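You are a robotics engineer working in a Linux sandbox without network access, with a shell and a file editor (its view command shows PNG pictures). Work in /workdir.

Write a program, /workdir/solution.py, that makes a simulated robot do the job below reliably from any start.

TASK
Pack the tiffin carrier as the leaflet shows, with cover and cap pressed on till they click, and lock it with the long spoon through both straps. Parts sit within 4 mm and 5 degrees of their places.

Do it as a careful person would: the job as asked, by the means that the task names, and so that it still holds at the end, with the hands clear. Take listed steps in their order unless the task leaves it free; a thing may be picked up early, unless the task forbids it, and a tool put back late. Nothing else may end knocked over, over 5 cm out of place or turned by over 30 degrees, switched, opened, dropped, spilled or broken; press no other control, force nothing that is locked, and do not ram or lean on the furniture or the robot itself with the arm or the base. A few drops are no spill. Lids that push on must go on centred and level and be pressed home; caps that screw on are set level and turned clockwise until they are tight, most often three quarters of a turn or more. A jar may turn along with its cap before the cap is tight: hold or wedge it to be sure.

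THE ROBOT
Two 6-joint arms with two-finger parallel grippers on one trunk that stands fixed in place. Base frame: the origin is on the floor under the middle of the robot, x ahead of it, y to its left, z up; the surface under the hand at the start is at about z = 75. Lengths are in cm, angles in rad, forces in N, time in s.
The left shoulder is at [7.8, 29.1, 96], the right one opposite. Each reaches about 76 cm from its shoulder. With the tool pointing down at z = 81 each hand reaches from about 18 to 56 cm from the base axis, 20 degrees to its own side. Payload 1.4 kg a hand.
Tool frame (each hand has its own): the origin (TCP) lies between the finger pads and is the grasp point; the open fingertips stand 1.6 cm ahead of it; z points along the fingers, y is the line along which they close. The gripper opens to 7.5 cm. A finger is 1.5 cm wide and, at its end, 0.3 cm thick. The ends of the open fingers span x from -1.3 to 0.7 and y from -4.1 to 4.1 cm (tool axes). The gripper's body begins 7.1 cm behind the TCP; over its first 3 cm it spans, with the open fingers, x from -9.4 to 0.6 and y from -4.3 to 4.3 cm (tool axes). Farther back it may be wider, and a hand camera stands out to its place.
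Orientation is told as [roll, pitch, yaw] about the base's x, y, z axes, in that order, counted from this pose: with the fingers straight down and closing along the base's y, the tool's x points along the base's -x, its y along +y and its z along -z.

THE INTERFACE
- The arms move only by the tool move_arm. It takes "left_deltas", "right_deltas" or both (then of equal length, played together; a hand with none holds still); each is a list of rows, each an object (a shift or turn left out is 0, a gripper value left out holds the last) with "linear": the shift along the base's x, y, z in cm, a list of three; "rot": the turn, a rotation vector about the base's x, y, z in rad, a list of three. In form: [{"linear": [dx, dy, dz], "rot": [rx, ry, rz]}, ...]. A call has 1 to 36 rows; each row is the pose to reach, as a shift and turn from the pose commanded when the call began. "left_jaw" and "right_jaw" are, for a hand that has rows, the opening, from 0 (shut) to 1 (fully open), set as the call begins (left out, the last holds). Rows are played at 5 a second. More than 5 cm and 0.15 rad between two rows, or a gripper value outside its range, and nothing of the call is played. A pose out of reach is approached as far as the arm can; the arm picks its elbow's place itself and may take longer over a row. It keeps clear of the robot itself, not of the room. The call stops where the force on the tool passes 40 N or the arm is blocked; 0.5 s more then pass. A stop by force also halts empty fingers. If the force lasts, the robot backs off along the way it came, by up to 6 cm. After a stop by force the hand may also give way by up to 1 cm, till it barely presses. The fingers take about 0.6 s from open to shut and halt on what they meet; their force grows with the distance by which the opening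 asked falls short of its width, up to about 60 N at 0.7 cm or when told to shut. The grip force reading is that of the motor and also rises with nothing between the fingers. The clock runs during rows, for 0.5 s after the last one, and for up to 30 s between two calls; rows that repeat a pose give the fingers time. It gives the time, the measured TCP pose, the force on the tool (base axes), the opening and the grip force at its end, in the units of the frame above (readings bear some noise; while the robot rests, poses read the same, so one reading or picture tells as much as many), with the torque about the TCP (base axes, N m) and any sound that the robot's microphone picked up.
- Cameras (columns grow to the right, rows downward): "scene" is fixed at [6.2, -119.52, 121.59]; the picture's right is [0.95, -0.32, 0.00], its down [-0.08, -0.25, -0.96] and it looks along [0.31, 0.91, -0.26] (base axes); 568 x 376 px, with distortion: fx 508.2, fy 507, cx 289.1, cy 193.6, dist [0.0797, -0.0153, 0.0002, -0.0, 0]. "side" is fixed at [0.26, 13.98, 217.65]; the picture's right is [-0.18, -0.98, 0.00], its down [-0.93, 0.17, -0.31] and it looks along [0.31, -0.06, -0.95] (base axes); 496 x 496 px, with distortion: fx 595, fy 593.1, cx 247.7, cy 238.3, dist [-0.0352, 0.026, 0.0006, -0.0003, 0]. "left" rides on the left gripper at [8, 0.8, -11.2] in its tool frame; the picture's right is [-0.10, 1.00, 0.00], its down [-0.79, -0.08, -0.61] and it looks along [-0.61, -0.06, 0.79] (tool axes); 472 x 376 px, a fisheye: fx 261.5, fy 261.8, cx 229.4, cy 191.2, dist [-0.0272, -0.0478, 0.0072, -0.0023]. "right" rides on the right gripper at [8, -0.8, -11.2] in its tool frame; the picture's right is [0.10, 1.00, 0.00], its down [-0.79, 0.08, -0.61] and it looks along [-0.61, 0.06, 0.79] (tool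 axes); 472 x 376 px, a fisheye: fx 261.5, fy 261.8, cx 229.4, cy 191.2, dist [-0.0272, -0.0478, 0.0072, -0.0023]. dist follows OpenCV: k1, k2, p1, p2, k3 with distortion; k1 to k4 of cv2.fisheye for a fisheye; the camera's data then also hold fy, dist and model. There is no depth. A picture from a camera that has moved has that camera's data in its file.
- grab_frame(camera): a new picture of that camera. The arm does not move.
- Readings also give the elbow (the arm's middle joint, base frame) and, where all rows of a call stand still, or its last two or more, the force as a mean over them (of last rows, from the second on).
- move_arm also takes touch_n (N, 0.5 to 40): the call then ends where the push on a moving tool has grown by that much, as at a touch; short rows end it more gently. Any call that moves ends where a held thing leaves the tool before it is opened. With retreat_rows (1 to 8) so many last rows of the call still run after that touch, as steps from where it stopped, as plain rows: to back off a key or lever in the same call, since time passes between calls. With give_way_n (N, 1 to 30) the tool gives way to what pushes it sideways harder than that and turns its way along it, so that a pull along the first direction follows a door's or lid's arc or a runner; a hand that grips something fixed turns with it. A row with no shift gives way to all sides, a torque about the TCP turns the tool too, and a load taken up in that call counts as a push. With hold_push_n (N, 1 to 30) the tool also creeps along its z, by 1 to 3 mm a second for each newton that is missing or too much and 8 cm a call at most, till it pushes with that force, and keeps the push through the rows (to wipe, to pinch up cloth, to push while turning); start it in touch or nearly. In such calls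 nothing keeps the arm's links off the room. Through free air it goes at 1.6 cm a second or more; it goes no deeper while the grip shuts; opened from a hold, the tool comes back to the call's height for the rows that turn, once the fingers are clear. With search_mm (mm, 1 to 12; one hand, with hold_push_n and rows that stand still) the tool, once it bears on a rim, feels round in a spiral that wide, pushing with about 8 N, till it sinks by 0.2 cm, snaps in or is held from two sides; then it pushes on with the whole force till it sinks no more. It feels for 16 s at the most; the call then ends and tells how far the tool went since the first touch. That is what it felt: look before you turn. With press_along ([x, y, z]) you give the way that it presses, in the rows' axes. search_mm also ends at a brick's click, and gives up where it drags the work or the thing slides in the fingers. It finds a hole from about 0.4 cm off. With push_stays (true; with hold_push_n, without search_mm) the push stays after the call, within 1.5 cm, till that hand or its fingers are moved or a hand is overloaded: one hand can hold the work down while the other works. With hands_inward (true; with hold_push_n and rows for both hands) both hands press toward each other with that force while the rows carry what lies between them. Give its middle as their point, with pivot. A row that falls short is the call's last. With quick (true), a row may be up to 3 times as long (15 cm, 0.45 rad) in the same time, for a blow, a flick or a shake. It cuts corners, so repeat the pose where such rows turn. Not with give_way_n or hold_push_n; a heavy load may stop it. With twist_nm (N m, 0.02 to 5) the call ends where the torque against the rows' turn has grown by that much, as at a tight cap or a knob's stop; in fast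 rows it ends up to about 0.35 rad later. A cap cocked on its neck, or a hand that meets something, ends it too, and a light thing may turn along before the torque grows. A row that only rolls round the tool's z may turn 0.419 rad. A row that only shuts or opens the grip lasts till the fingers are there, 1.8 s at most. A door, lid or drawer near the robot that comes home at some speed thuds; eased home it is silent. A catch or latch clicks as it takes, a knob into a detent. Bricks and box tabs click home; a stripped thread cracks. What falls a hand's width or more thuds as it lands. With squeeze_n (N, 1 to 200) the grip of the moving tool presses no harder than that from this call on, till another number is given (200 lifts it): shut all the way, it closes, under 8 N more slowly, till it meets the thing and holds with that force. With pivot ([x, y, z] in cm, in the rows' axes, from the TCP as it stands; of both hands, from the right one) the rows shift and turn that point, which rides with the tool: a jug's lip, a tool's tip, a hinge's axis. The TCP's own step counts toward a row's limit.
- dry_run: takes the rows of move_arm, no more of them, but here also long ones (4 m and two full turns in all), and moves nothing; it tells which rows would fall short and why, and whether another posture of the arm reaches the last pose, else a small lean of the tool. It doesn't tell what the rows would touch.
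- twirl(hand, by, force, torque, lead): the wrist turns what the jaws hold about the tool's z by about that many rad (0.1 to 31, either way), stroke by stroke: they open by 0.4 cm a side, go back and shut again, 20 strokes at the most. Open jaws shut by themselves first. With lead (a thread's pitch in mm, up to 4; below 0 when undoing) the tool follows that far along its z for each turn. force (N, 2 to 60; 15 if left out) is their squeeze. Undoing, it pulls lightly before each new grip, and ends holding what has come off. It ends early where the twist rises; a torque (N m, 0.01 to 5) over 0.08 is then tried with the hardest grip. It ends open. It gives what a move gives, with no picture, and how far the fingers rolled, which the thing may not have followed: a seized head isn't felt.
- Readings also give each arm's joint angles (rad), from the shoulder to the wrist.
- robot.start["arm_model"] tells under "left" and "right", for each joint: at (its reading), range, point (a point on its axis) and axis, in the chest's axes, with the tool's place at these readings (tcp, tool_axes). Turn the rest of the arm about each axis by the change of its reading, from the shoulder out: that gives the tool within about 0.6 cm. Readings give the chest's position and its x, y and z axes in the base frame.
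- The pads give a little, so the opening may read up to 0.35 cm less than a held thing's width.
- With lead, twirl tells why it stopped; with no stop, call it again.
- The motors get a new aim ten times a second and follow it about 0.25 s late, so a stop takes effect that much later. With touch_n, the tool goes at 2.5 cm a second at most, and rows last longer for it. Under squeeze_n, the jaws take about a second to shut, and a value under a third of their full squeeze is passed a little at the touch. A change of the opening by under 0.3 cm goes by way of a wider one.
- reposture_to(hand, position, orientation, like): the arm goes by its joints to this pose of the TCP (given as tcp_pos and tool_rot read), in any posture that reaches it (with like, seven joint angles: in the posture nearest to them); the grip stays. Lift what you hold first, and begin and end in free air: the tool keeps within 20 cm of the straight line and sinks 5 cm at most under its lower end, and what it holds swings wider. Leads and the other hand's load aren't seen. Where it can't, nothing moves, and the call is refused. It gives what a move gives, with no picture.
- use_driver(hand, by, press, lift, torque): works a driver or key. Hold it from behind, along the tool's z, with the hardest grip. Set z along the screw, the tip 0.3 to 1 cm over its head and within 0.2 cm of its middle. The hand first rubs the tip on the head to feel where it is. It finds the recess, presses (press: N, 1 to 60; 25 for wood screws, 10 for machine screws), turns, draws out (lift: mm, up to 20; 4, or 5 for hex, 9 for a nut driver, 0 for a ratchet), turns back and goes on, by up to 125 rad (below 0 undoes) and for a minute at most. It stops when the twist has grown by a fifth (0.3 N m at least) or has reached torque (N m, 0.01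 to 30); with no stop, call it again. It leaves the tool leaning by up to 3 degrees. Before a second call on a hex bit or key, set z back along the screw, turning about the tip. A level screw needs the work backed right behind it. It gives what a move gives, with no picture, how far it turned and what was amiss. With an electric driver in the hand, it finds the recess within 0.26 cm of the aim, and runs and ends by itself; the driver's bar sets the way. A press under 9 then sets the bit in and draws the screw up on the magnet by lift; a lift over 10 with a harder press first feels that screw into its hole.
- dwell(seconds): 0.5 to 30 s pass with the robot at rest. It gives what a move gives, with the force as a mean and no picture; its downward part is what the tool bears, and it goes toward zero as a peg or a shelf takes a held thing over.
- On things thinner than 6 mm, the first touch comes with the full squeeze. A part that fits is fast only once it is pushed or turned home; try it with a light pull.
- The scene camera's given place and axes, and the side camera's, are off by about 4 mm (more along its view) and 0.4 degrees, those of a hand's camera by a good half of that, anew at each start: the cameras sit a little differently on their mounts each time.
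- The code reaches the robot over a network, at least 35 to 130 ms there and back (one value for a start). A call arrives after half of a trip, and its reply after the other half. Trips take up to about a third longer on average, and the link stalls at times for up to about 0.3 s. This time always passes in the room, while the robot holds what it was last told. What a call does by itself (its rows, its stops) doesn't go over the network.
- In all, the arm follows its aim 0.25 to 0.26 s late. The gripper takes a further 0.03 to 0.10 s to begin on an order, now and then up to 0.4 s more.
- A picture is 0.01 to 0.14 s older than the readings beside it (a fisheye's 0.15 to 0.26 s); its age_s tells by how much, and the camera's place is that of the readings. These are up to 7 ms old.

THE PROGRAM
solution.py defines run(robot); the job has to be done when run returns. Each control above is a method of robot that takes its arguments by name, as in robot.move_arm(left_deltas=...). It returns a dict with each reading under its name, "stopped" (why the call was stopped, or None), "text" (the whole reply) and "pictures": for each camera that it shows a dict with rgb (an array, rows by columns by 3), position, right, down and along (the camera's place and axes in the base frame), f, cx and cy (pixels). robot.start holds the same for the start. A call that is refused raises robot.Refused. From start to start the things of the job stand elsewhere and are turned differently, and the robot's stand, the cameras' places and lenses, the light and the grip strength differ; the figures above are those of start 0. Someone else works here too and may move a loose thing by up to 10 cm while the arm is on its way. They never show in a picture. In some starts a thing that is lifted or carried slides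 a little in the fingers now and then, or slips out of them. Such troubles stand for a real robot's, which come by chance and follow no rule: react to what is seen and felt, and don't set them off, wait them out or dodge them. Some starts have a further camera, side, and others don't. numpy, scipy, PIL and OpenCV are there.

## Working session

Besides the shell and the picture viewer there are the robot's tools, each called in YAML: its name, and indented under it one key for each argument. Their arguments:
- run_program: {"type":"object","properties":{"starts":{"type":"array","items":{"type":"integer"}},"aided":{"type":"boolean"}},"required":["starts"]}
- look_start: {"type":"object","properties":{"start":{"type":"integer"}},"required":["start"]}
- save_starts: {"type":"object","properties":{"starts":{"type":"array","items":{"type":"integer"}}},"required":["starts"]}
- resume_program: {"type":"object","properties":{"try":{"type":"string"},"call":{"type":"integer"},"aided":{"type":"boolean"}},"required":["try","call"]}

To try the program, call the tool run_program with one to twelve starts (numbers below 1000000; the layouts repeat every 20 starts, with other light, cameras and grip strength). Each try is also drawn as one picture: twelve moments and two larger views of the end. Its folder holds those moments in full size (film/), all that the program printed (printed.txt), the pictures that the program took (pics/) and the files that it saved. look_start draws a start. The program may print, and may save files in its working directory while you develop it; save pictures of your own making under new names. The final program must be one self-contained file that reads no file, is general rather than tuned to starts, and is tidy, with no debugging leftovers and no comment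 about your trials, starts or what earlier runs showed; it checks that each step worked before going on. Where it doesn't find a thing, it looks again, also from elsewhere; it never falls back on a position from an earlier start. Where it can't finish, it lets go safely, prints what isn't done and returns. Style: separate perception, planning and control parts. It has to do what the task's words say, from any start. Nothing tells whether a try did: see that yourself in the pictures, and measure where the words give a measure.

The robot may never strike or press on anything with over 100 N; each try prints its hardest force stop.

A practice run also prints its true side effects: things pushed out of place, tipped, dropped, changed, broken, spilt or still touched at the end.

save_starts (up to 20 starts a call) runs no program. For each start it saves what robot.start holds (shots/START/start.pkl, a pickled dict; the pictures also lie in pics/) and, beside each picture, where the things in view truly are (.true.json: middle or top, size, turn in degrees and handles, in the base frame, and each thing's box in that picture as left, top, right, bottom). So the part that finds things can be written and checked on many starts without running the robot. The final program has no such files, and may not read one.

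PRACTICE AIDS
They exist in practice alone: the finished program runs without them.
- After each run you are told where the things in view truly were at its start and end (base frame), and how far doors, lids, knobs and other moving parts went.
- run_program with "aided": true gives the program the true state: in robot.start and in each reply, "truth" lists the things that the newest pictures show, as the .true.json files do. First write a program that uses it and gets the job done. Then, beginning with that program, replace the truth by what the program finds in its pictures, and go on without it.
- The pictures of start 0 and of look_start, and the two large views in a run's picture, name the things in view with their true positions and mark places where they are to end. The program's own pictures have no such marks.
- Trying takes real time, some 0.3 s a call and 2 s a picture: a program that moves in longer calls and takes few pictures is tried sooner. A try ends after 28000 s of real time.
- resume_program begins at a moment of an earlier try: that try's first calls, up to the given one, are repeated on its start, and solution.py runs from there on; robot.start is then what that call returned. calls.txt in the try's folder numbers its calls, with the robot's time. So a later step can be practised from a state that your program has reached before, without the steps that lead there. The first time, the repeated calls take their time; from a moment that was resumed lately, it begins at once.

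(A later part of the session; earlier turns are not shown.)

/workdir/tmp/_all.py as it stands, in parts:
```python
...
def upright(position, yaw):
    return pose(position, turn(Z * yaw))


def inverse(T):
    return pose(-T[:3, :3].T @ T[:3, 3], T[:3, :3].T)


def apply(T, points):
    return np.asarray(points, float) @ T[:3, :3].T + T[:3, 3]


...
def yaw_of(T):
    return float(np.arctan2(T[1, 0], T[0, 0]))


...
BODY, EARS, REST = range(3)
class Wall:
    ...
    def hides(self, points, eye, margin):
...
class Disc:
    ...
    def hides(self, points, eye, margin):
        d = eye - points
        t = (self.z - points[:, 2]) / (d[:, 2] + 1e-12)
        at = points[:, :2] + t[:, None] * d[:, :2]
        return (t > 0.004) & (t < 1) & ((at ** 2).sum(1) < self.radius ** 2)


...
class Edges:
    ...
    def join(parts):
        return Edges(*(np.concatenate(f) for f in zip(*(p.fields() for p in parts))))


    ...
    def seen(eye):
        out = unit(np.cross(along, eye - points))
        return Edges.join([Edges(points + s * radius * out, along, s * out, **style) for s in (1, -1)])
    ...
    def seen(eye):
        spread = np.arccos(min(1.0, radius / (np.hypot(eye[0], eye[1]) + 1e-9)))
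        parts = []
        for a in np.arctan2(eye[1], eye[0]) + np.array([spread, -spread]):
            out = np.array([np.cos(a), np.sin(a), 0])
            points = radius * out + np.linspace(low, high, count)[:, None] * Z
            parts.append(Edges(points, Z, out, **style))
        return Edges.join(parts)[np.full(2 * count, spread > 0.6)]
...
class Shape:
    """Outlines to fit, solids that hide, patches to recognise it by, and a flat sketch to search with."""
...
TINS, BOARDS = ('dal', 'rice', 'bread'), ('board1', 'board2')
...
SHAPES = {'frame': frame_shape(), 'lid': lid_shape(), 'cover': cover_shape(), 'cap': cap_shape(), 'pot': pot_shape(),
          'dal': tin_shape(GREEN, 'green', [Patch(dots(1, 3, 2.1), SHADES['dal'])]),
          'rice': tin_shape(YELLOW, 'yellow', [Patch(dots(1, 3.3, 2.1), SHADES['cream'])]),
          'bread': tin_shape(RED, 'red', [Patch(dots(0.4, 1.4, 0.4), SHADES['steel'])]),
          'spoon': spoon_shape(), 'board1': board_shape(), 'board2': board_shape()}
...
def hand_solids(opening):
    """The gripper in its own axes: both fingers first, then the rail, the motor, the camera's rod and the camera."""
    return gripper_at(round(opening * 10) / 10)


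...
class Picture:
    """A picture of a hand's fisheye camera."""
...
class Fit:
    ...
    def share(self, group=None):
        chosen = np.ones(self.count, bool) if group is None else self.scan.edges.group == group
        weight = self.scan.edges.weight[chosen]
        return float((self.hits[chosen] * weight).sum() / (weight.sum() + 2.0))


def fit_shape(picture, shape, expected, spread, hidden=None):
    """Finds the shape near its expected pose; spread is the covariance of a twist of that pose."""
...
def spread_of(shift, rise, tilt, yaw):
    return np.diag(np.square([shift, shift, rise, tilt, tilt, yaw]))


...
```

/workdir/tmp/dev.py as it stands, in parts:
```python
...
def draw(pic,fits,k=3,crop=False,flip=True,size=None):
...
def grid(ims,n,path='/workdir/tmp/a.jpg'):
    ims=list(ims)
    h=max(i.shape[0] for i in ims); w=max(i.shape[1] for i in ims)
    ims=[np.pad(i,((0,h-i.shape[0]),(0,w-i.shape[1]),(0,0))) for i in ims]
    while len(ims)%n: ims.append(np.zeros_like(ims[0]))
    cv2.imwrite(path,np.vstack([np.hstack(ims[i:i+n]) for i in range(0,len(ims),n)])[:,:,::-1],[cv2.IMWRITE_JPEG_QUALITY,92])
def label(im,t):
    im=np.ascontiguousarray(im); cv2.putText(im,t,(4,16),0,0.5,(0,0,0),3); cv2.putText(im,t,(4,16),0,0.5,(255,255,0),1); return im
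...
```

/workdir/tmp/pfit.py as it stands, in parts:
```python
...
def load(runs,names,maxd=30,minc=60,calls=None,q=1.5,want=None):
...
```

```bash
cd /workdir; cat tmp/z3.py tmp/z4.py tmp/z5.py; cat tmp/harness.py | head -150; cat tmp/ed.py tmp/devsol.sh tmp/dev.py
```

```text
from dev import *
import harness
harness.Watch.observe=harness._obs
job,ex=pickle.load(open('/workdir/runs/052_start97/ck/034.pkl','rb')); W=job.world; K,mounts=W.kinematics,W.mounts
F=Fitting(job.watch,ex['t']); last=W.postures['left'].joints; ims=[]
W.shake('dal',0.3)
for n in [44,50,52,55,57,60,63,67,69,71,74,76,78,81,83,85,88,90,96,98,100,105,107,109,112,114,116,123,125,127,131,133,135,138,140,144,146,149]:
    pic=load_pic(glob.glob(f'/workdir/runs/051_start97/pics/{n:03d}_*.png')[0]); q=K['left'].solve(pic.given@inverse(mounts['left']))
    side=np.where(np.abs(q-last)>0.002,np.sign(q-last),W.postures['left'].side); last=q
    po=dict(W.postures); po['left']=Posture(q,side,0.34,0.21); W.assume(po); v=View(pic,po)
    if n>52 and F.ahead()<12.1: W.shake('frame',0.04); W.shake('dal',0.04)
    if n==50: W.shake('dal',0.1)
    a=job.watch.observe(v,['dal','frame'])
    rel,sp=W.between('frame','dal'); print(n,np.round(a,2),twist_between(F.seat,rel)*[1,1,1,100,100,100],F.misses(gates_of('dal')[0][1]).ravel(), 'cam',apply(inverse(W.pose('frame')@F.seat),W.camera('left')[:3,3]))
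    if n in (57,71,107): ims.append(draw(pic,[W.fit(v,'dal'),W.fit(v,'frame')],k=5,crop=True,size=800))
grid(ims[:2],2); print(gates_of('dal')[0][0])
from dev import *
import harness
harness.Watch.observe=harness._obs
job,ex=pickle.load(open(sorted(glob.glob('/workdir/runs/052_start97/ck/*.pkl'))[0],'rb')); W=job.world; K,mounts=W.kinematics,W.mounts
t=job.planner.toward_seat('dal'); last=W.postures['left'].joints; ims=[]; load=0; op=2.29
print(t.hand,t.grip[:3,3], W.pose('frame')[:3,3],np.degrees(yaw_of(W.pose('frame'))))
def see(n,names):
    global last
    pic=load_pic(glob.glob(f'/workdir/runs/051_start97/pics/{n:03d}_*.png')[0]); q=K['left'].solve(pic.given@inverse(mounts['left']))
    side=np.where(np.abs(q-last)>0.002,np.sign(q-last),W.postures['left'].side); last=q
    po=dict(W.postures); po['left']=Posture(q,side,op,load); W.assume(po); v=View(pic,po)
    a=job.watch.observe(v,names); f=W.fit(v,'dal')
    return v,a,f
for n in (35,37):
    W.shake('dal',0.08); v,a,f=see(n,['dal']); W.settle('dal'); print(n,a,'yaw',np.degrees(yaw_of(W.pose('dal'))),'ears %.2f'%f.share(EARS),twist_between(W.pose('dal')@t.grip,W.pose('left')))
    ims.append(draw(v.picture,[f],k=5,crop=True,size=600))
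q=job.planner.joints('left',W.pose('dal')@t.grip)-W.joint_error('left'); po=dict(W.postures); po['left']=Posture(q,W.postures['left'].side,0.34,0); W.assume(po)
W.attach('dal','left'); W.shake('dal',0.15); load=0.21; op=0.34; F=Fitting(job.watch,t)
for n in [44,50,52,55,57,60,63,67,69,71]:
    if n==50: W.shake('dal',0.08); W.shake('frame',0.04)
    if n in (57,60,71): W.shake('frame',0.04); W.shake('dal',0.04)
    v,a,f=see(n,['dal','frame'][:1+(n>44)])
    rel,sp=W.between('frame','dal'); print(n,np.round(a,2),'ears %.2f'%f.share(EARS),'held',twist_between(inverse(t.grip),W.local['dal']),twist_between(F.seat,rel)*[1,1,1,100,100,100],'frame yaw %.1f'%np.degrees(yaw_of(W.pose('frame'))))
    if n in (44,50,55,71): ims.append(draw(v.picture,[f],k=5,crop=True,size=600))
grid(ims,3)
from dev import *
out=[]
for d in sorted(glob.glob('/workdir/runs/0[3-5]*/dbg')):
    run=d.split('/')[3]; L=open(f'/workdir/runs/{run}/calls.log').read().split('\n'); cur=None; calls=[]
    for i,l in enumerate(L):
        m=re.match(r'(\d+) look',l)
        if m and i+1<len(L):
            m2=re.match(r'\s+(dal|rice|bread|lid) \[([^\]]*)\] sd',L[i+1])
            if m2:
                s=np.array(m2[2].split(),float); g=gates_of(m2[1])[0][0]
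                if g-0.3<s[2]<g+1.0: calls.append((int(m[1]),m2[1],s))
    for c,n,s in calls:
        try: h,data,fits,poses,C,things,po=pickle.load(open(f'{d}/{c:03d}.pkl','rb'))
        except Exception: continue
        if not things: continue
        tr={NAMES.get(t['name']):t for t in things}
        if n not in tr or 'frame' not in tr: continue
        e=[(np.degrees(yaw_of(poses[k]))-tr[k]['yaw']+90)%180-90 for k in (n,'frame')]
        out.append((run,c,n,e[0],e[1],e[0]-e[1]))
pickle.dump(out,open('yaws.pkl','wb'))
e=np.array([o[5] for o in out]); print(len(e),e.std(),np.histogram(np.abs(e),[0,1,2,3,4,6,10,90])[0])
for o in out:
    if abs(o[5])>2.5: print(o[:3],np.round(o[3:],1))
from dev import *
import dev, traceback
BUDGET=700
class Budget(BaseException): pass
class Spy:
    def __init__(s,robot,base=0):
        s.r=robot; s.n=s.base=base; s.start=robot.start; s.Refused=robot.Refused; s.truth={}; s.log=open('calls.log','a'); s.pics=0; s.things=None
    def __getattr__(s,k):
        f=getattr(s.r,k)
        def g(**kw):
            s.n+=1
            if s.n>s.base+BUDGET: raise Budget()
            r=f(**kw)
            if k=='dry_run':
                if 'short' in r['text']: print(s.n,'dry',list(kw),re.sub(r'(, \d+)+','',r['text'])[:130],file=s.log,flush=True)
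                return r
            if r.get('truth'):
                tr=r['truth']; s.things=tr['things'] if isinstance(tr,dict) else tr; s.truth=true_poses(s.things)
            if k=='grab_frame': s.pics+=1
            else:
                h='left' if 'left_deltas' in kw or kw.get('hand')=='left' else 'right'
                snd=[l for l in r['text'].split('\n') if l.strip() and not re.match(r'(time_s|(left|right)_[a-z_ ]*|chest [a-z]*|truth|\w+ joints allow.*of):',l)]+([r['stopped']] if r.get('stopped') else [])
                print(s.n,k[:4],h[0],len(kw.get(h+'_deltas',[])),{a:b for a,b in kw.items() if 'deltas' not in a and b is not None} or '',r[h+'_tcp_pos'],r[h+'_force'],r[h+'_opening'],np.array(r[h+'_joint angles'])[[0,1,3,4,5,6]] if snd else '',snd or '',file=s.log,flush=True)
            s.last=r
            return r
        return g
    def __reduce__(s): return (dict,())
SPY=None; JOB=None
def log(*a): print(*a,file=SPY.log if SPY else sys.stdout,flush=True)
_fit=World.fit; _obs=Watch.observe
def observe(self,view,names):
    fits={}; tried={}
    def rec(w,v,n):
        f=_fit(w,v,n)
        if f is not None and (n not in fits or agreement(f)>agreement(fits[n])+.08): fits[n]=f; tried[n]=tried.get(n,-1)+1
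        return f
    World.fit=rec
    try: q=_obs(self,view,names)
    finally: World.fit=_fit
    W=self.world; s=''
    for n,f in fits.items(): s+=' %s%s %.2f/%d/%.0f'%(n,'*'*tried[n],f.share(),f.count,f.surprise)
    log(SPY.n,'look',view.hand[0],s)
    os.makedirs('dbg',exist_ok=True)
    pickle.dump((view.hand,view.picture.data,{n:(f.relative,f.scan.edges.points,f.hits) for n,f in fits.items()},{n:W.pose(n) for n in list(W.local)+list(HANDS)},W.camera(view.hand),getattr(SPY,'things',None),view.postures),open('dbg/%03d.pkl'%SPY.n,'wb'))
    return q
Watch.observe=observe
_pi=Picture.__init__
def pinit(self,camera,data): _pi(self,camera,data); self.data=data
Picture.__init__=pinit
def after(cls,meth,fn):
    old=getattr(cls,meth)
    def new(self,*a,**k):
        r=old(self,*a,**k); fn(self,r,*a); return r
    setattr(cls,meth,new)
def before(cls,meth,fn):
    old=getattr(cls,meth)
    def new(self,*a,**k):
        fn(self,*a); return old(self,*a,**k)
    setattr(cls,meth,new)
def state(F,r=None):
    rel,sp=F.world.between(F.base,F.name); k=[1,1,1,100,100,100]
    log('      ',F.name,twist_between(F.seat,rel)*k,'sd',np.sqrt(np.diag(sp))*k,('tip',F.misses(SPOON_TIP*X)) if F.name=='spoon' else '')
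after(Fitting,'look',state)
before(Handling,'pick',lambda J,t:log('== pick',t.name,t.hand,'%.1f'%t.cost,'final' if t.final else ('odd',t.spare,width_of(t.name,t.grip),(J.world.pose(t.name)@t.grip)[:3,2]) if t.goal is None else t.goal[:3,3]))
after(Handling,'pick',lambda J,r,t:(log('   held',twist_between(inverse(t.grip),J.world.local[t.name])),checkpoint(JOB,t=t)))
after(Handling,'seat',lambda J,r,t:log('== seated',t.name,J.world.local[t.name][:3,3],'%.3f'%tilt_of(J.world.local[t.name]),SPY.truth.get(t.name,[np.eye(4)])[0][:3,3]-SPY.truth.get('frame',[np.eye(4)])[0][:3,3]))
after(Handling,'seat',lambda J,r,t:checkpoint(JOB))
before(Handling,'set_down',lambda J,t:log('== down',t.name,t.goal[:3,3],'tilt %.2f cost %.1f'%(tilt_of(t.goal),t.cost)))
after(Handling,'set_down',lambda J,r,t:checkpoint(JOB))
after(Watch,'discover',lambda J,r:checkpoint(JOB))
before(Handling,'recover',lambda J:checkpoint(JOB))
after(Finder,'find',lambda F,r,n,*a:log('== find',n,r,(F.world.pose(n)[:3,3],F.world.pose(n)[:3,2]) if r else '') if len(F.world.local)==11 or not r else None)
after(Watch,'locate',lambda F,r,n:log('== locate',n,r,F.world.pose(n)[:3,3],F.world.pose(n)[:3,2]))
after(Finder,'search',lambda F,r,n,*a:log('   search',n,'%.2f'%r[0],r[1] and (r[1].pose(n)[:3,3],r[1].pose(n)[:3,2])) if len(F.world.local)==11 else None)
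after(Handling,'sink',lambda J,r,h,t,*a:log('   sunk',twist_between(t,J.world.pose(h))))
_ti=Trouble.__init__
def tinit(self,*a): _ti(self,*a); log('!! TROUBLE',*a)
Trouble.__init__=tinit
def checkpoint(job,**extra):
    os.makedirs('ck',exist_ok=True); pickle.dump((job,extra),open('ck/%03d.pkl'%SPY.n,'wb')); log('[ck %d]'%SPY.n)
def begin(robot,resume=None):
    global SPY,JOB
    if resume is None:
        SPY=Spy(robot); JOB=Job(SPY); return JOB,{}
    run,n=resume; SPY=Spy(robot,n)
    job,extra=pickle.load(open('/workdir/runs/%s/ck/%03d.pkl'%(run,n),'rb')); job.rig.robot=SPY
    for a in job.rig.arms.values(): a.robot=SPY
    if not hasattr(job,'hands'):
        job.hands=Handling(job.watch); job.transfer=None; job.planner.__init__(job.world); job.todo=[n for n in ORDER if job.world.parent[n] in (None,)+HANDS]; job.hands.clicked={n for n in PRESSED if n not in job.todo}
    fx=job.planner.__dict__.pop('fixtures',None)
    if fx is not None:
        a,b=fx[:10].mean(0),fx[10:].mean(0); u=unit(b-a); job.planner.rests=upright(a+5.7*u+0.5*Z,np.arctan2(u[1],u[0])); job.planner.returns=0; log('rests',job.planner.rests[:3,3])
    JOB=job; job.planner.__dict__.setdefault('failed',[]); job.watch.__dict__.setdefault('surveys',0)
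    return job,extra
def go_on(job):
    job.watch.discover=lambda:None
    if any(a.astray for a in job.rig.arms.values()) or job.watch.lost: job.transfer=None; job.hands.recover()
    if len(job.todo)<len(ORDER) or job.world.parent['dal']: job.place_frame=lambda:True
    job.run()
_gs=lambda self:{k:v for k,v in self.__dict__.items() if k not in ('discover','place_frame')}
Job.__getstate__=_gs; Watch.__getstate__=_gs
def spy(): return SPY
_lg=Job.let_go
def let_go(self): traceback.print_exc(file=SPY.log); _lg(self)
Job.let_go=let_go
_run=Job.run
def run_(self):
    try: _run(self)
    except Budget: print('BUDGET spent',self.todo)
Job.run=run_
def sub(f,a,b,n=1):
    f='/workdir/'+f if '/' in f else [p for p in __import__('glob').glob('/workdir/src/*.py') if p.split('/')[-1].startswith(f)][0]
    s=open(f).read(); assert a in s,(f,a); assert n==0 or s.count(a)==1,(f,a,s.count(a)); open(f,'w').write(s.replace(a,b))
#!/bin/bash
# devsol.sh  [RUN CALL]
if [ -z "$1" ]; then
cat > /workdir/solution.py <<F
import sys; sys.path.insert(0,'/workdir/tmp')
from harness import *
def run(robot):
    job,_=begin(robot); job.run()
F
else
cat > /workdir/solution.py <<F
import sys; sys.path.insert(0,'/workdir/tmp')
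from harness import *
def run(robot):
    job,_=begin(robot,('$1',$2)); go_on(job)
F
fi
import sys,glob,pickle,json,time,os
_src=''.join(open(f).read() for f in sorted(glob.glob('/workdir/src/*.py')))
open('/workdir/tmp/_all.py','w').write(_src)
exec(compile(_src,'/workdir/tmp/_all.py','exec'))
np.set_printoptions(precision=2,suppress=True,linewidth=170)
NAMES={'carrier frame':'frame','dal tin':'dal','rice tin':'rice','bread tin':'bread','carrier lid':'lid','dal cover':'cover','pot cap':'cap','pickle pot':'pot','locking spoon':'spoon','first tiffin board':'board1','second tiffin board':'board2'}
def true_poses(things):
    out={}
    for t in things:
        n=NAMES.get(t['name'])
        if n is None: continue
        c=np.array(t['centre'],float)
        if n.startswith('board'): c[2]=75
        elif n=='spoon': c[2]=76.95
        else: c[2]-=t['size'][2]/2
        out[n]=(upright(c,np.radians(t['yaw'])),t.get('tilt',0))
    return out
def truth_of(start):
    th=[]
    for f in glob.glob(f'/workdir/shots/{start%20}/pics/*.true.json'): th+=json.load(open(f))['things']
    d=true_poses(th)
    if start%20==9: d['board1']=(upright([50.8,11,75],-np.pi/2),0)
    return d
def draw(pic,fits,k=3,crop=False,flip=True,size=None):
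    im=cv2.resize(np.clip(pic.raw*1.15,0,255).astype(np.uint8),None,fx=k,fy=k,interpolation=cv2.INTER_CUBIC); A=[]
    for f in fits:
        if f is None: continue
        px=pic.project(apply(f.relative,f.scan.edges.points)); A.append(px)
        for p,h in zip(px,f.hits):
            cv2.circle(im,tuple(int(v) for v in np.rint(((p+.5)*k-.5)*8)),8 if k<5 else 10,(0,255,0) if h>0.5 else (255,0,0),-1,cv2.LINE_AA,3)
    if crop and A:
        A=np.vstack(A); c=(A.min(0)+A.max(0))/2; h=(A.max(0)-A.min(0)).max()/2+8
        lo=np.maximum(((c-h)*k).astype(int),0); hi=((c+h)*k).astype(int); im=im[lo[1]:hi[1],lo[0]:hi[0]]
    if size: s=size/max(im.shape[:2]); im=cv2.resize(im,None,fx=s,fy=s,interpolation=cv2.INTER_AREA)
    return im[::-1,::-1].copy() if flip else im
def grid(ims,n,path='/workdir/tmp/a.jpg'):
    ims=list(ims)
    h=max(i.shape[0] for i in ims); w=max(i.shape[1] for i in ims)
    ims=[np.pad(i,((0,h-i.shape[0]),(0,w-i.shape[1]),(0,0))) for i in ims]
    while len(ims)%n: ims.append(np.zeros_like(ims[0]))
    cv2.imwrite(path,np.vstack([np.hstack(ims[i:i+n]) for i in range(0,len(ims),n)])[:,:,::-1],[cv2.IMWRITE_JPEG_QUALITY,92])
def label(im,t):
    im=np.ascontiguousarray(im); cv2.putText(im,t,(4,16),0,0.5,(0,0,0),3); cv2.putText(im,t,(4,16),0,0.5,(255,255,0),1); return im
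def read_tool(r,h): return pose(r[h+'_tcp_pos'],Rotation.from_euler('xyz',r[h+'_tool_rot']).as_matrix()@TOOL_DOWN)
def survey_data(st,run='01[01]'):
    S,log=pickle.load(open(glob.glob(f'/workdir/runs/{run}_start{st}/log.pkl')[0],'rb'))
    K={h:Kinematics(S,h) for h in HANDS}
    mounts={h:inverse(read_tool(S,h))@Picture(h,S['pictures'][h]).given for h in HANDS}
    views=[]
    for h,p,q,side,op,oq in log:
        if os.environ.get('CAST'):
            g=[(1.4,1,0.72),(0.72,1,1.35),(0.85,1.15,0.85),(1.15,0.85,1.2),(1.1,1.1,0.65)][(st+(h=='left')*2)%5]; p=dict(p); p['rgb']=np.clip(p['rgb']*np.array(g),0,255).astype(np.uint8)
        pic=Picture(h,p); o='left' if h=='right' else 'right'
        qq=K[h].solve(pic.given@inverse(mounts[h]))
        v=View(pic,{h:Posture(qq,side,op),o:Posture(oq,np.zeros(6),7.5)}); v.q=q; views.append(v)
    return World(K,mounts,views[0].postures),views
def load_pic(path):
    d=json.load(open(path[:-4]+'.json')); d['rgb']=cv2.imread(path)[:,:,::-1]; return Picture(path[:-4].split('_')[-1],d)
def run_views(run,count=10):
    """fresh world and survey views of a harness run"""
    import harness
    job,_=pickle.load(open(sorted(glob.glob(f'/workdir/runs/{run}/ck/*.pkl'))[0],'rb')); K,mounts=job.world.kinematics,job.world.mounts
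    po={h:Posture(K[h].solve(survey_pose(h,*SURVEY[0])),np.zeros(6),7.5) for h in HANDS}; views=[]
    for f in [f for f in sorted(glob.glob(f'/workdir/runs/{run}/pics/*.png')) if '/000_' not in f][:count]:
        pic=load_pic(f); h=pic.camera; q=K[h].solve(pic.given@inverse(mounts[h]))
        po=dict(po); po[h]=Posture(q,np.sign(q-po[h].joints),7.5); views.append(View(pic,po))
    return World(K,mounts,views[0].postures),views
def pic_path(run,call):
    grabs=[int(l.split()[0]) for l in open(f'/workdir/runs/{run}/calls.txt') if 'grab_frame' in l]
    fs=[f for f in sorted(glob.glob(f'/workdir/runs/{run}/pics/*.png')) if '/000_' not in f]
    return fs[len(fs)-len(grabs)+grabs.index(call)]
def later_views(run,ck,calls):
    """the job at a checkpoint and views of later grab calls"""
    import harness
    job,_=pickle.load(open(f'/workdir/runs/{run}/ck/%03d.pkl'%ck,'rb')); W=job.world; K,mounts=W.kinematics,W.mounts; views=[]
    for n in W.held(): W.lower(n,3.0)
    lines={int(l.split()[0]):l for l in open(f'/workdir/runs/{run}/calls.log') if l.split() and l.split()[0].isdigit() and l.split()[1]=='move'}
    last={h:W.postures[h].joints for h in HANDS}
    for c in calls:
        pic=load_pic(pic_path(run,c)); h=pic.camera; q=K[h].solve(pic.given@inverse(mounts[h]))
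        po={k:Posture(K[k].solve(survey_pose(k,*SURVEY[0])),np.zeros(6),7.5) for k in HANDS}
        op=float(re.findall(r'\] ([\d.]+) ',lines[max(k for k in lines if k<c)])[-1])
        po[h]=Posture(q,np.sign(q-last[h]),op); last[h]=q; views.append(View(pic,po))
    return job,views
def dbg_views(run,ck,calls):
    import harness
    job,_=pickle.load(open(f'/workdir/runs/{run}/ck/%03d.pkl'%ck,'rb')); views=[]
    for n in job.world.held(): job.world.lower(n,3.0)
    for c in calls:
        h,data,fits,poses,C,things,po=pickle.load(open(f'/workdir/runs/{run}/dbg/%03d.pkl'%c,'rb')); v=View(Picture(h,data),po); v.call=c; v.things=things; views.append(v)
    return job,views
```

```bash
cd /workdir; sed -n 1,135p src/c_models.py
```

```text
class Patch:
    """Points of one colour: log red/green, log green/blue and log light against white, each with its spread."""

    def __init__(self, points, shade, normals=Z):
        self.points, self.normals = points, np.broadcast_to(normals, points.shape)
        self.mean, self.spread = np.array(shade, np.float32)

    def facing(self, eye):
        return (unit(eye - self.points) * self.normals).sum(1) > 0.45

    def likeness(self, tones):
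        return 1 / (1 + np.square((tones - self.mean) / self.spread).sum(-1) ** 2)


class Shape:
    """Outlines to fit, solids that hide, patches to recognise it by, and a flat sketch to search with."""

    def __init__(self, outlines, solids, patches=(), sketch=()):
        self.outlines, self.solids, self.patches, self.sketch = outlines, solids, patches, sketch

    def hides(self, points, eye, margin=-0.02):
        hidden = np.zeros(len(points), bool)
        for solid in self.solids:
            hidden |= solid.hides(points, eye, margin)
        return hidden

    def edges(self, eye):
        edges = Edges.join([outline(eye) for outline in self.outlines])
        return edges[~self.hides(edges.points, eye)]


# Each part's origin is the middle of its underside, with x through its ears or straps.
TINS, BOARDS = ('dal', 'rice', 'bread'), ('board1', 'board2')
TABLE, BOARD, BOARD_HALF = 75.0, 0.8, np.array([16, 11.5])
TIN_RADIUS, TIN_HEIGHT, TIN_EARS = 4.77, 4.0, (2.83, 3.41)
LID_RADIUS, LID_EARS, LID_BAR = 4.8, (0.15, 0.7), 3.5
PLATE_RADIUS, PLATE, STRAP_FACES, STRAP_HALF, STRAP_TOP, SLOT = 5.0, 0.3, (5.49, 5.76), 0.86, 15.22, (13.42, 14.04)
COVER_RADIUS, COVER_HEIGHT, KNOB_RADIUS, KNOB_TOP = 4.45, 0.41, 0.87, 1.39
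CAP_RADIUS, CAP_HEIGHT, POT_RADIUS, POT_HEIGHT, RING_TOP = 2.1, 0.95, 1.8, 2.55, 0.95
SPOON_REST, SPOON_TIP, BOWL, BOWL_RADII = 2.18, -8.95, np.array([6.8, 0, -0.2]), np.array([2.19, 1.51, 0.35])
STEM_WIDTH, SPOON_LYING = 0.75, pose(Z * 0.27, turn(Y * -0.017))

SHADES = {'dal': [(0.22, 0.85, -0.15), (0.14, 0.45, 0.6)], 'cream': [(0.01, 0.05, 0.03), (0.1, 0.11, 0.5)],
          'orange': [(0.52, 0.6, 0.05), (0.18, 0.32, 0.6)], 'knob': [(-0.38, 0.25, -0.45), (0.28, 0.22, 0.6)],
          'pickle': [(0.5, 0.22, -0.65), (0.36, 0.28, 0.9)], 'steel': [(0.01, 0.02, -0.15), (0.14, 0.16, 0.9)],
          'blue': [(-0.26, -0.36, -0.2), (0.18, 0.18, 0.7)], 'wood': [(0.17, 0.28, -0.1), (0.1, 0.12, 0.6)],
          'green': [(-0.17, 0.3, -0.85), (0.2, 0.28, 0.65)], 'yellow': [(0.12, 0.52, -0.33), (0.16, 0.36, 0.6)],
          'red': [(0.5, 0.22, -0.62), (0.33, 0.3, 0.65)], 'dim orange': [(0.52, 0.6, -0.4), (0.22, 0.38, 1.0)],
          'mirror': [(0.04, 0.08, -0.35), (0.2, 0.25, 1.1)], 'mirrored floor': [(0.09, 0.15, -0.45), (0.24, 0.34, 1.1)]}


def dots(inner, outer, z):
    return np.vstack([ring(radius, z, 7 + 2 * i) for i, radius in enumerate(np.linspace(inner, outer, 3))])


def round_sketch(radius, z, count=24):
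    return ring(radius, z, count), ring(1, 0, count)


def ears(low, high):
    outlines, solids = [], []
    for s in (1, -1):
        def box(x0, x1, y0, y1):
            return corners((s * x0, s * x1), (y0, y1), (low, high))
        style = dict(weight=0.7, group=EARS)
        outlines += [facets(Block(box(4.5, 6.17, -1.3, 1.3)).edges(), 0.22, keep=lambda p: np.abs(p[:, 0]) > 4.9, **style),
                     facets(hole_edges(box(5.35, 5.89, -1, 1), Z), 0.22, crease=1.0, hole=True, **style)]
        solids += [Block(box(*span)) for span in ((4.6, 5.35, -1.3, 1.3), (5.88, 6.17, -1.3, 1.3),
                                                  (4.7, 6.17, 1, 1.3), (4.7, 6.17, -1.3, -1))]
    return outlines, solids


def tin_shape(colour, shade, filling):
    outlines, solids = ears(*TIN_EARS)
    outlines += [hoop(4.66, TIN_HEIGHT - 0.13, 0.14, 64, colour=DARK),
                 circle(TIN_RADIUS, 0.22, 56, 'near', colour=colour, weight=0.6, group=REST),
                 flanks(TIN_RADIUS, 0.5, 2.6, 5, colour=colour, weight=0.6, group=REST)]
    solids += [Wall(TIN_RADIUS - 0.12, 0.2, TIN_HEIGHT - 0.28), Disc(TIN_RADIUS - 0.15, 0.2)]
    return Shape(outlines, solids, filling + [wall_patch(TIN_RADIUS, (0.9, 1.9), shade)], round_sketch(4.66, TIN_HEIGHT - 0.13))


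def lid_shape():
    outlines, solids = ears(*LID_EARS)
    rim = circle(LID_RADIUS, 0.45, 80, colour=BLUE)(Z)
    rim = rim[np.abs(rim.points[:, 1]) > 1.5]
    outlines += [lambda eye: rim, wire(spaced((0, -1.3, LID_BAR), (0, 1.3, LID_BAR), 0.3), Y, 0.39, group=EARS)]
    outlines += [wire(spaced((0, y, 1.5), (0, y, 2.4), 0.3), Z, 0.39, weight=0.4, group=REST) for y in (2.0, -2.0)]
    solids += [Disc(LID_RADIUS - 0.05, 0.45), Disc(3.2, 0.85),
               Block(corners((-0.27, 0.27), (-2.2, 2.2), (LID_BAR - 0.27, LID_BAR + 0.27)))]
    return Shape(outlines, solids, [Patch(dots(2.6, 4.1, 0.9), SHADES['blue'])], round_sketch(LID_RADIUS, 0.45))


def frame_shape():
    top = circle(PLATE_RADIUS, PLATE, 72)(Z)
    top = top[np.abs(top.points[:, 1]) > 1.0]
    outlines = [lambda eye: top, circle(PLATE_RADIUS, 0, 72, 'near', weight=0.5)]
    solids = [Disc(PLATE_RADIUS - 0.05, PLATE)]
    for s in (1, -1):
        xs, ys = s * np.array(STRAP_FACES), (-STRAP_HALF, STRAP_HALF)
        tip = corners(xs, (-0.39, 0.39), (STRAP_TOP,))
        whole = Block(np.vstack([corners(xs, ys, (0, 14.45)), tip]))
        outlines += [facets(whole.edges(), 0.55, keep=lambda p: (p[:, 2] > 0.4) & (p[:, 2] < 13), group=REST),
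                     facets(whole.edges(), 0.22, keep=lambda p: p[:, 2] >= 13, group=EARS),
                     facets(hole_edges(corners(xs, (-0.52, 0.52), SLOT), X), 0.22, crease=0.7, hole=True, group=EARS)]
        solids += [Block(corners(xs, ys, (0, SLOT[0]))), Block(np.vstack([corners(xs, ys, (SLOT[1], 14.45)), tip]))]
        solids += [Block(corners(xs, (t * 0.52, t * STRAP_HALF), (13, 14.3))) for t in (1, -1)]
    return Shape(outlines, solids, [Patch(dots(1, 4, PLATE), SHADES['steel'])], round_sketch(PLATE_RADIUS, PLATE))


def can(radius, low, high, count, **style):
    return [end(radius, high, 1, count, **style), end(radius, low, -1, count, **style), flanks(radius, low + 0.25, high - 0.25, 3, **style)]


def wall_patch(radius, heights, shade):
    return Patch(np.vstack([ring(radius, z, 28) for z in heights]), SHADES[shade], np.tile(ring(1, 0, 28), (len(heights), 1)))


def cover_shape():
    outlines = can(KNOB_RADIUS, COVER_HEIGHT, KNOB_TOP, 24, colour=GREEN) + [circle(COVER_RADIUS, COVER_HEIGHT, 64, group=REST)]
    solids = [Disc(COVER_RADIUS - 0.05, COVER_HEIGHT - 0.02), Wall(KNOB_RADIUS - 0.05, 0, KNOB_TOP), Disc(KNOB_RADIUS - 0.05, KNOB_TOP - 0.02)]
    patches = [Patch(dots(0.1, 0.5, KNOB_TOP), SHADES['knob']), Patch(dots(2.2, 3.7, COVER_HEIGHT), SHADES['cream'])]
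    return Shape(outlines, solids, patches, round_sketch(COVER_RADIUS, COVER_HEIGHT))


def cap_shape():
    outlines = [end(2.05, CAP_HEIGHT, 1, 48, 0.4, colour=ORANGE), end(2.09, 0, -1, 48, colour=ORANGE), flanks(2.09, 0.25, 0.75, 3, colour=ORANGE),
                circle(1.8, 0.01, 44, weight=0.7, group=EARS)]
    solids = [Wall(2.0, 0, CAP_HEIGHT), Disc(2.0, CAP_HEIGHT - 0.02)]
    patches = [Patch(dots(0.4, 1.6, CAP_HEIGHT), SHADES['orange']), Patch(dots(0.4, 1.5, 0), SHADES['dim orange'], -Z),
               wall_patch(CAP_RADIUS, (0.5,), 'dim orange')]
    return Shape(outlines, solids, patches, round_sketch(CAP_RADIUS, 0.6))
```

```bash
cd /workdir/tmp; export OMP_NUM_THREADS=1 OPENBLAS_NUM_THREADS=1; python z4.py 2>&1 | tail -16; python - <<'E'
import pickle,numpy as np,collections
o=pickle.load(open('yaws.pkl','rb'))
d=collections.defaultdict(list)
for r in o: d[r[0],r[2]].append((r[1],round(r[5],1)))
print(len(o))
for k,v in d.items():
    if max(abs(x[1]) for x in v)>2.5: print(k,[(a,float(b)) for a,b in v][:14])
E
```

```text
left [-0.84  4.61  4.15] [51.41  2.83 75.03] 91.00276506341712
35 [0.8759385471152356] yaw 151.3592881540754 ears 0.87 [-4.38 -0.17 -4.14  0.   -0.01  0.  ]
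37 [0.8751722819316079] yaw 151.28272966091333 ears 0.89 [-1.61 -0.12 -1.73 -0.    0.01 -0.  ]
44 [0.82] ears 0.77 held [0.47 0.1  0.02 0.   0.03 0.06] [ 21.96  15.43   2.92  -1.51   2.34 110.85] frame yaw 90.9
50 [0.87 0.9 ] ears 0.77 held [ 0.44  0.08  0.02 -0.    0.03  0.06] [-0.17 -0.09 16.25 -0.43 -0.05 -0.67] frame yaw 91.1
52 [0.86 0.93] ears 0.77 held [ 0.43  0.07  0.01 -0.    0.04  0.06] [-0.14  0.01 14.35 -0.18 -0.65 -1.62] frame yaw 91.1
55 [0.86 0.92] ears 0.73 held [ 0.43  0.06  0.01 -0.    0.04  0.06] [-0.   -0.03 12.53  0.58 -0.24 -0.87] frame yaw 91.2
57 [0.85 0.92] ears 0.69 held [ 0.45  0.04  0.02 -0.    0.04  0.06] [-0.32 -0.67 11.76 -2.6   1.62 -1.36] frame yaw 91.2
60 [0.85 0.94] ears 0.74 held [ 0.43  0.03  0.02 -0.    0.04  0.06] [ 0.17  0.11 12.05  0.69 -0.63 -1.75] frame yaw 91.2
63 [0.87 0.92] ears 0.70 held [ 0.43  0.04  0.   -0.    0.04  0.06] [ 0.26 -0.02 12.71  0.28 -0.61 -1.3 ] frame yaw 91.3
67 [0.86 0.92] ears 0.74 held [ 0.43  0.05  0.   -0.    0.04  0.05] [ 0.1   0.21 12.43  1.77 -0.06 -1.5 ] frame yaw 91.3
69 [0.86 0.93] ears 0.74 held [ 0.44  0.06  0.01 -0.    0.04  0.06] [ 0.2   0.1  12.44  1.26 -0.61 -1.41] frame yaw 91.3
71 [0.86 0.9 ] ears 0.71 held [ 0.49  0.01  0.08 -0.01  0.03  0.06] [-0.08 -0.51 11.82 -2.97  0.04 -1.28] frame yaw 91.4
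702
('030_start44', 'rice') [(147, 3.0), (149, 2.6), (151, 2.9), (154, 3.0), (158, 2.6), (160, 2.5)]
('034_start24', 'bread') [(218, -4.2), (221, -3.8), (225, -3.8), (229, -3.8), (231, -4.0), (233, -4.6), (237, -4.1), (240, -4.9), (245, -4.3), (247, -4.5), (249, -3.9), (254, -3.9), (257, -4.8), (259, -4.1)]
('034_start42', 'bread') [(217, -3.1)]
('034_start55', 'dal') [(78, 0.9), (84, 0.8), (88, 0.6), (98, 3.1)]
('034_start59', 'bread') [(195, 2.8), (197, 3.3), (199, 3.3), (203, 3.0), (205, 2.8), (207, 2.8), (209, 3.1), (211, 2.9), (213, 3.7), (216, 3.4), (219, 3.4)]
('041_start66', 'bread') [(225, -4.2), (228, -3.7), (231, -4.1)]
('041_start68', 'bread') [(208, -5.1), (210, -4.8), (214, -5.1), (216, -4.8), (218, -5.7), (225, -5.7), (228, -5.7), (234, -5.5), (236, -5.0), (238, -5.9), (241, -5.7), (246, -5.7), (251, -5.5)]
('041_start69', 'bread') [(196, -5.1), (200, -5.2), (204, -4.9), (207, -5.4), (209, -5.2), (211, -4.6), (217, -4.5), (224, -5.2), (227, -4.9)]
('049_start87', 'bread') [(187, -2.8)]
('052_start97', 'dal') [(42, -1.9), (45, -2.2), (48, -2.8)]
('052_start97', 'bread') [(163, -2.9), (173, -3.9)]
```

View /workdir/tmp/a.jpg

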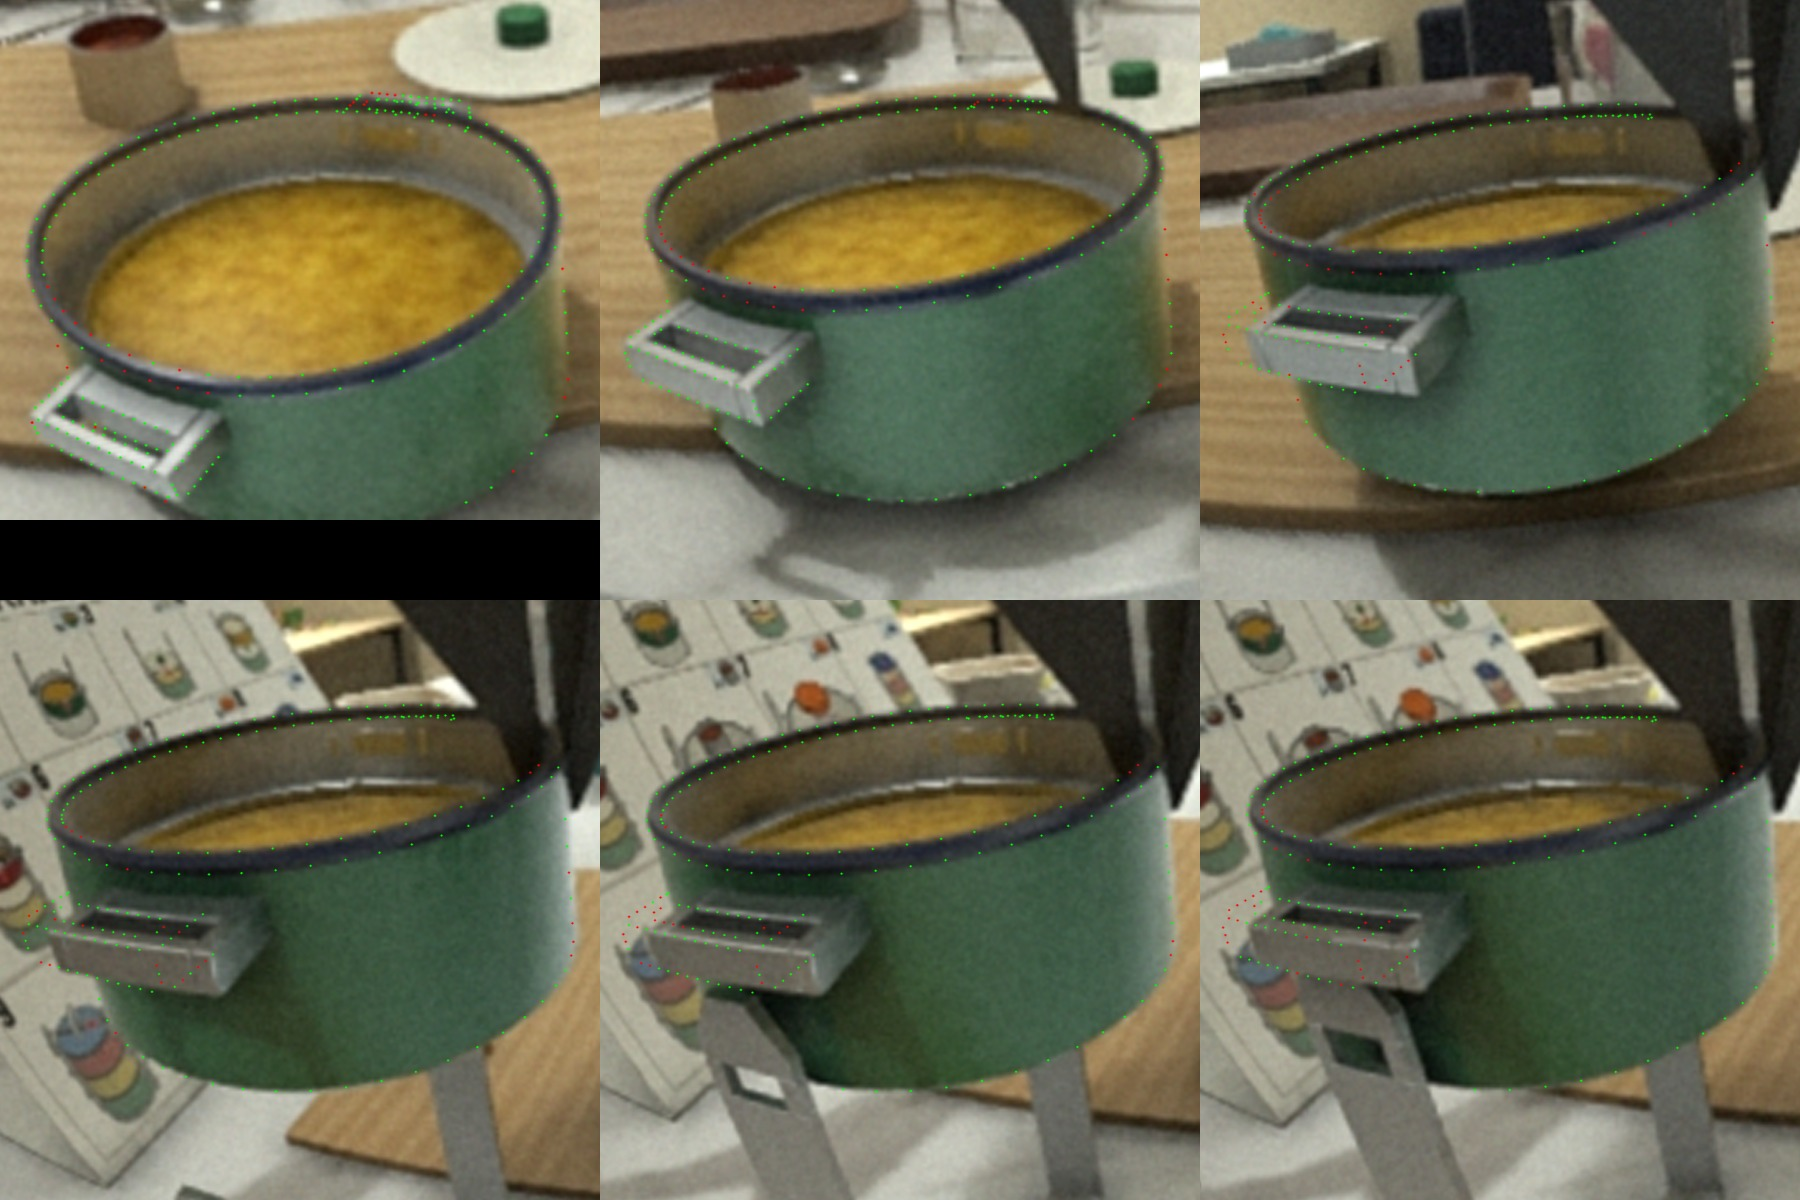

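```bash
cd /workdir/tmp; export OMP_NUM_THREADS=1 OPENBLAS_NUM_THREADS=1; cat > y1.py <<'E'
from dev import *
o=pickle.load(open('yaws.pkl','rb')); seen=set(); ims=[]
bad=[r for r in o if abs(r[5])>2.5]
for r in bad:
    if (r[0],r[2]) in seen: continue
    seen.add((r[0],r[2]))
    h,data,fits,poses,C,things,po=pickle.load(open(f'/workdir/runs/{r[0]}/dbg/{r[1]:03d}.pkl','rb'))
    pic=Picture(h,data); n=r[2]; rel=inverse(C)@poses[n]
    blockers=[(Shape([],hand_solids(po[h].opening)[:7]),poses[h])]+[(SHAPES[k],poses[k]) for k in poses if k in SHAPES and k!=n and k not in BOARDS]
    def hidden(points):
        b=np.zeros(len(points),bool)
        for s,p in blockers:
            f=inverse(p)@C; b|=s.hides(apply(f,points),f[:3,3],margin=0.2)
        return b
    out=[]
    for y in np.arange(-.2,.21,.05):
        f=fit_shape(pic,SHAPES[n],rel@upright((0,0,0),y),spread_of(.05,.05,.01,.025),hidden)
        out.append('%5.1f:%.2f/%.2f/%3.0f'%(np.degrees(yaw_of(inverse(rel)@f.relative)),f.share(),f.share(EARS),f.score))
    print(r[:3],'err %.1f %.1f'%(r[3],r[5]),'\n   ',' '.join(out))
    f=fit_shape(pic,SHAPES[n],rel,spread_of(.03,.03,.005,.004),hidden)
    ims.append(label(draw(pic,[f],k=5,crop=True,size=600),str(r[:3])))
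grid(ims[:9],3)
E
python y1.py
```

```text
('030_start44', 147, 'rice') err 3.3 3.0 
    -10.5:0.82/0.67/139  -6.2:0.87/0.78/146  -3.5:0.89/0.85/154  -3.5:0.89/0.84/154   0.3:0.87/0.78/149   2.3:0.84/0.73/142   6.0:0.79/0.60/135   7.1:0.77/0.57/133  10.3:0.81/0.63/139
('034_start24', 218, 'bread') err -3.8 -4.2 
    -11.6:0.78/0.56/124  -7.7:0.80/0.65/129  -4.6:0.81/0.69/130  -2.4:0.83/0.77/137  -0.7:0.83/0.74/136   4.3:0.88/0.88/154   4.3:0.88/0.88/154   6.9:0.83/0.78/143  11.8:0.80/0.68/139
('034_start42', 217, 'bread') err -3.1 -3.1 
    -12.1:0.74/0.54/119  -7.9:0.76/0.57/126  -6.0:0.76/0.62/125  -2.8:0.80/0.69/133  -1.1:0.80/0.72/135   3.0:0.86/0.83/152   3.1:0.86/0.84/151   7.6:0.82/0.75/141  10.6:0.76/0.64/132
('034_start55', 98, 'dal') err 2.2 3.1 
    -10.6:0.82/0.74/118  -6.6:0.85/0.85/122  -3.2:0.87/0.92/127  -3.2:0.86/0.91/128  -0.3:0.82/0.76/116   1.9:0.81/0.72/113   5.7:0.80/0.70/111   8.2:0.79/0.67/109  11.3:0.78/0.58/104
('034_start59', 195, 'bread') err 2.8 2.8 
    -10.7:0.77/0.49/109  -8.8:0.77/0.58/114  -5.3:0.82/0.69/124  -2.5:0.85/0.82/133  -2.5:0.85/0.81/131   1.5:0.78/0.62/120   4.6:0.76/0.59/122   7.7:0.75/0.58/120  11.2:0.70/0.47/117
('041_start66', 225, 'bread') err -4.8 -4.2 
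    -12.7:0.74/0.50/107  -9.8:0.76/0.54/110  -6.9:0.75/0.53/112  -0.8:0.80/0.72/120   0.7:0.81/0.73/122   4.3:0.83/0.78/127   4.3:0.83/0.78/127   7.6:0.79/0.67/119   9.9:0.77/0.57/116
('041_start68', 208, 'bread') err -4.5 -5.1 
    -12.0:0.78/0.52/118  -9.9:0.77/0.53/117  -7.5:0.81/0.55/122  -4.4:0.79/0.61/122   0.3:0.80/0.65/125   4.3:0.86/0.77/135   4.4:0.87/0.76/135   7.6:0.84/0.73/129   9.0:0.82/0.64/123
('041_start69', 196, 'bread') err -4.5 -5.1 
    -10.3:0.79/0.62/116  -7.2:0.80/0.68/121  -4.0:0.82/0.74/123  -2.9:0.83/0.77/126   0.7:0.82/0.80/127   4.2:0.87/0.93/137   4.4:0.87/0.93/136   7.4:0.84/0.84/129  10.9:0.84/0.80/128
('049_start87', 187, 'bread') err -3.0 -2.8 
    -10.3:0.82/0.64/124  -8.1:0.82/0.68/126  -4.5:0.85/0.75/127  -0.2:0.89/0.87/133  -0.0:0.88/0.86/134   3.5:0.91/0.93/138   3.8:0.92/0.96/139   6.7:0.90/0.90/136  10.1:0.86/0.78/129
('052_start97', 48, 'dal') err -2.6 -2.8 
    -10.8:0.81/0.59/122  -8.1:0.83/0.62/125  -4.6:0.84/0.69/127  -0.4:0.87/0.79/133   2.6:0.92/0.94/143   2.7:0.92/0.95/146   2.9:0.92/0.94/142   6.5:0.88/0.86/135  11.1:0.85/0.77/131
('052_start97', 163, 'bread') err -2.4 -2.9 
    -12.8:0.74/0.52/108  -7.5:0.75/0.57/112  -5.0:0.77/0.60/116  -1.5:0.79/0.67/118  -0.0:0.81/0.71/125   3.3:0.82/0.77/127   5.8:0.82/0.75/125   6.4:0.79/0.69/120  12.5:0.75/0.57/116
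```

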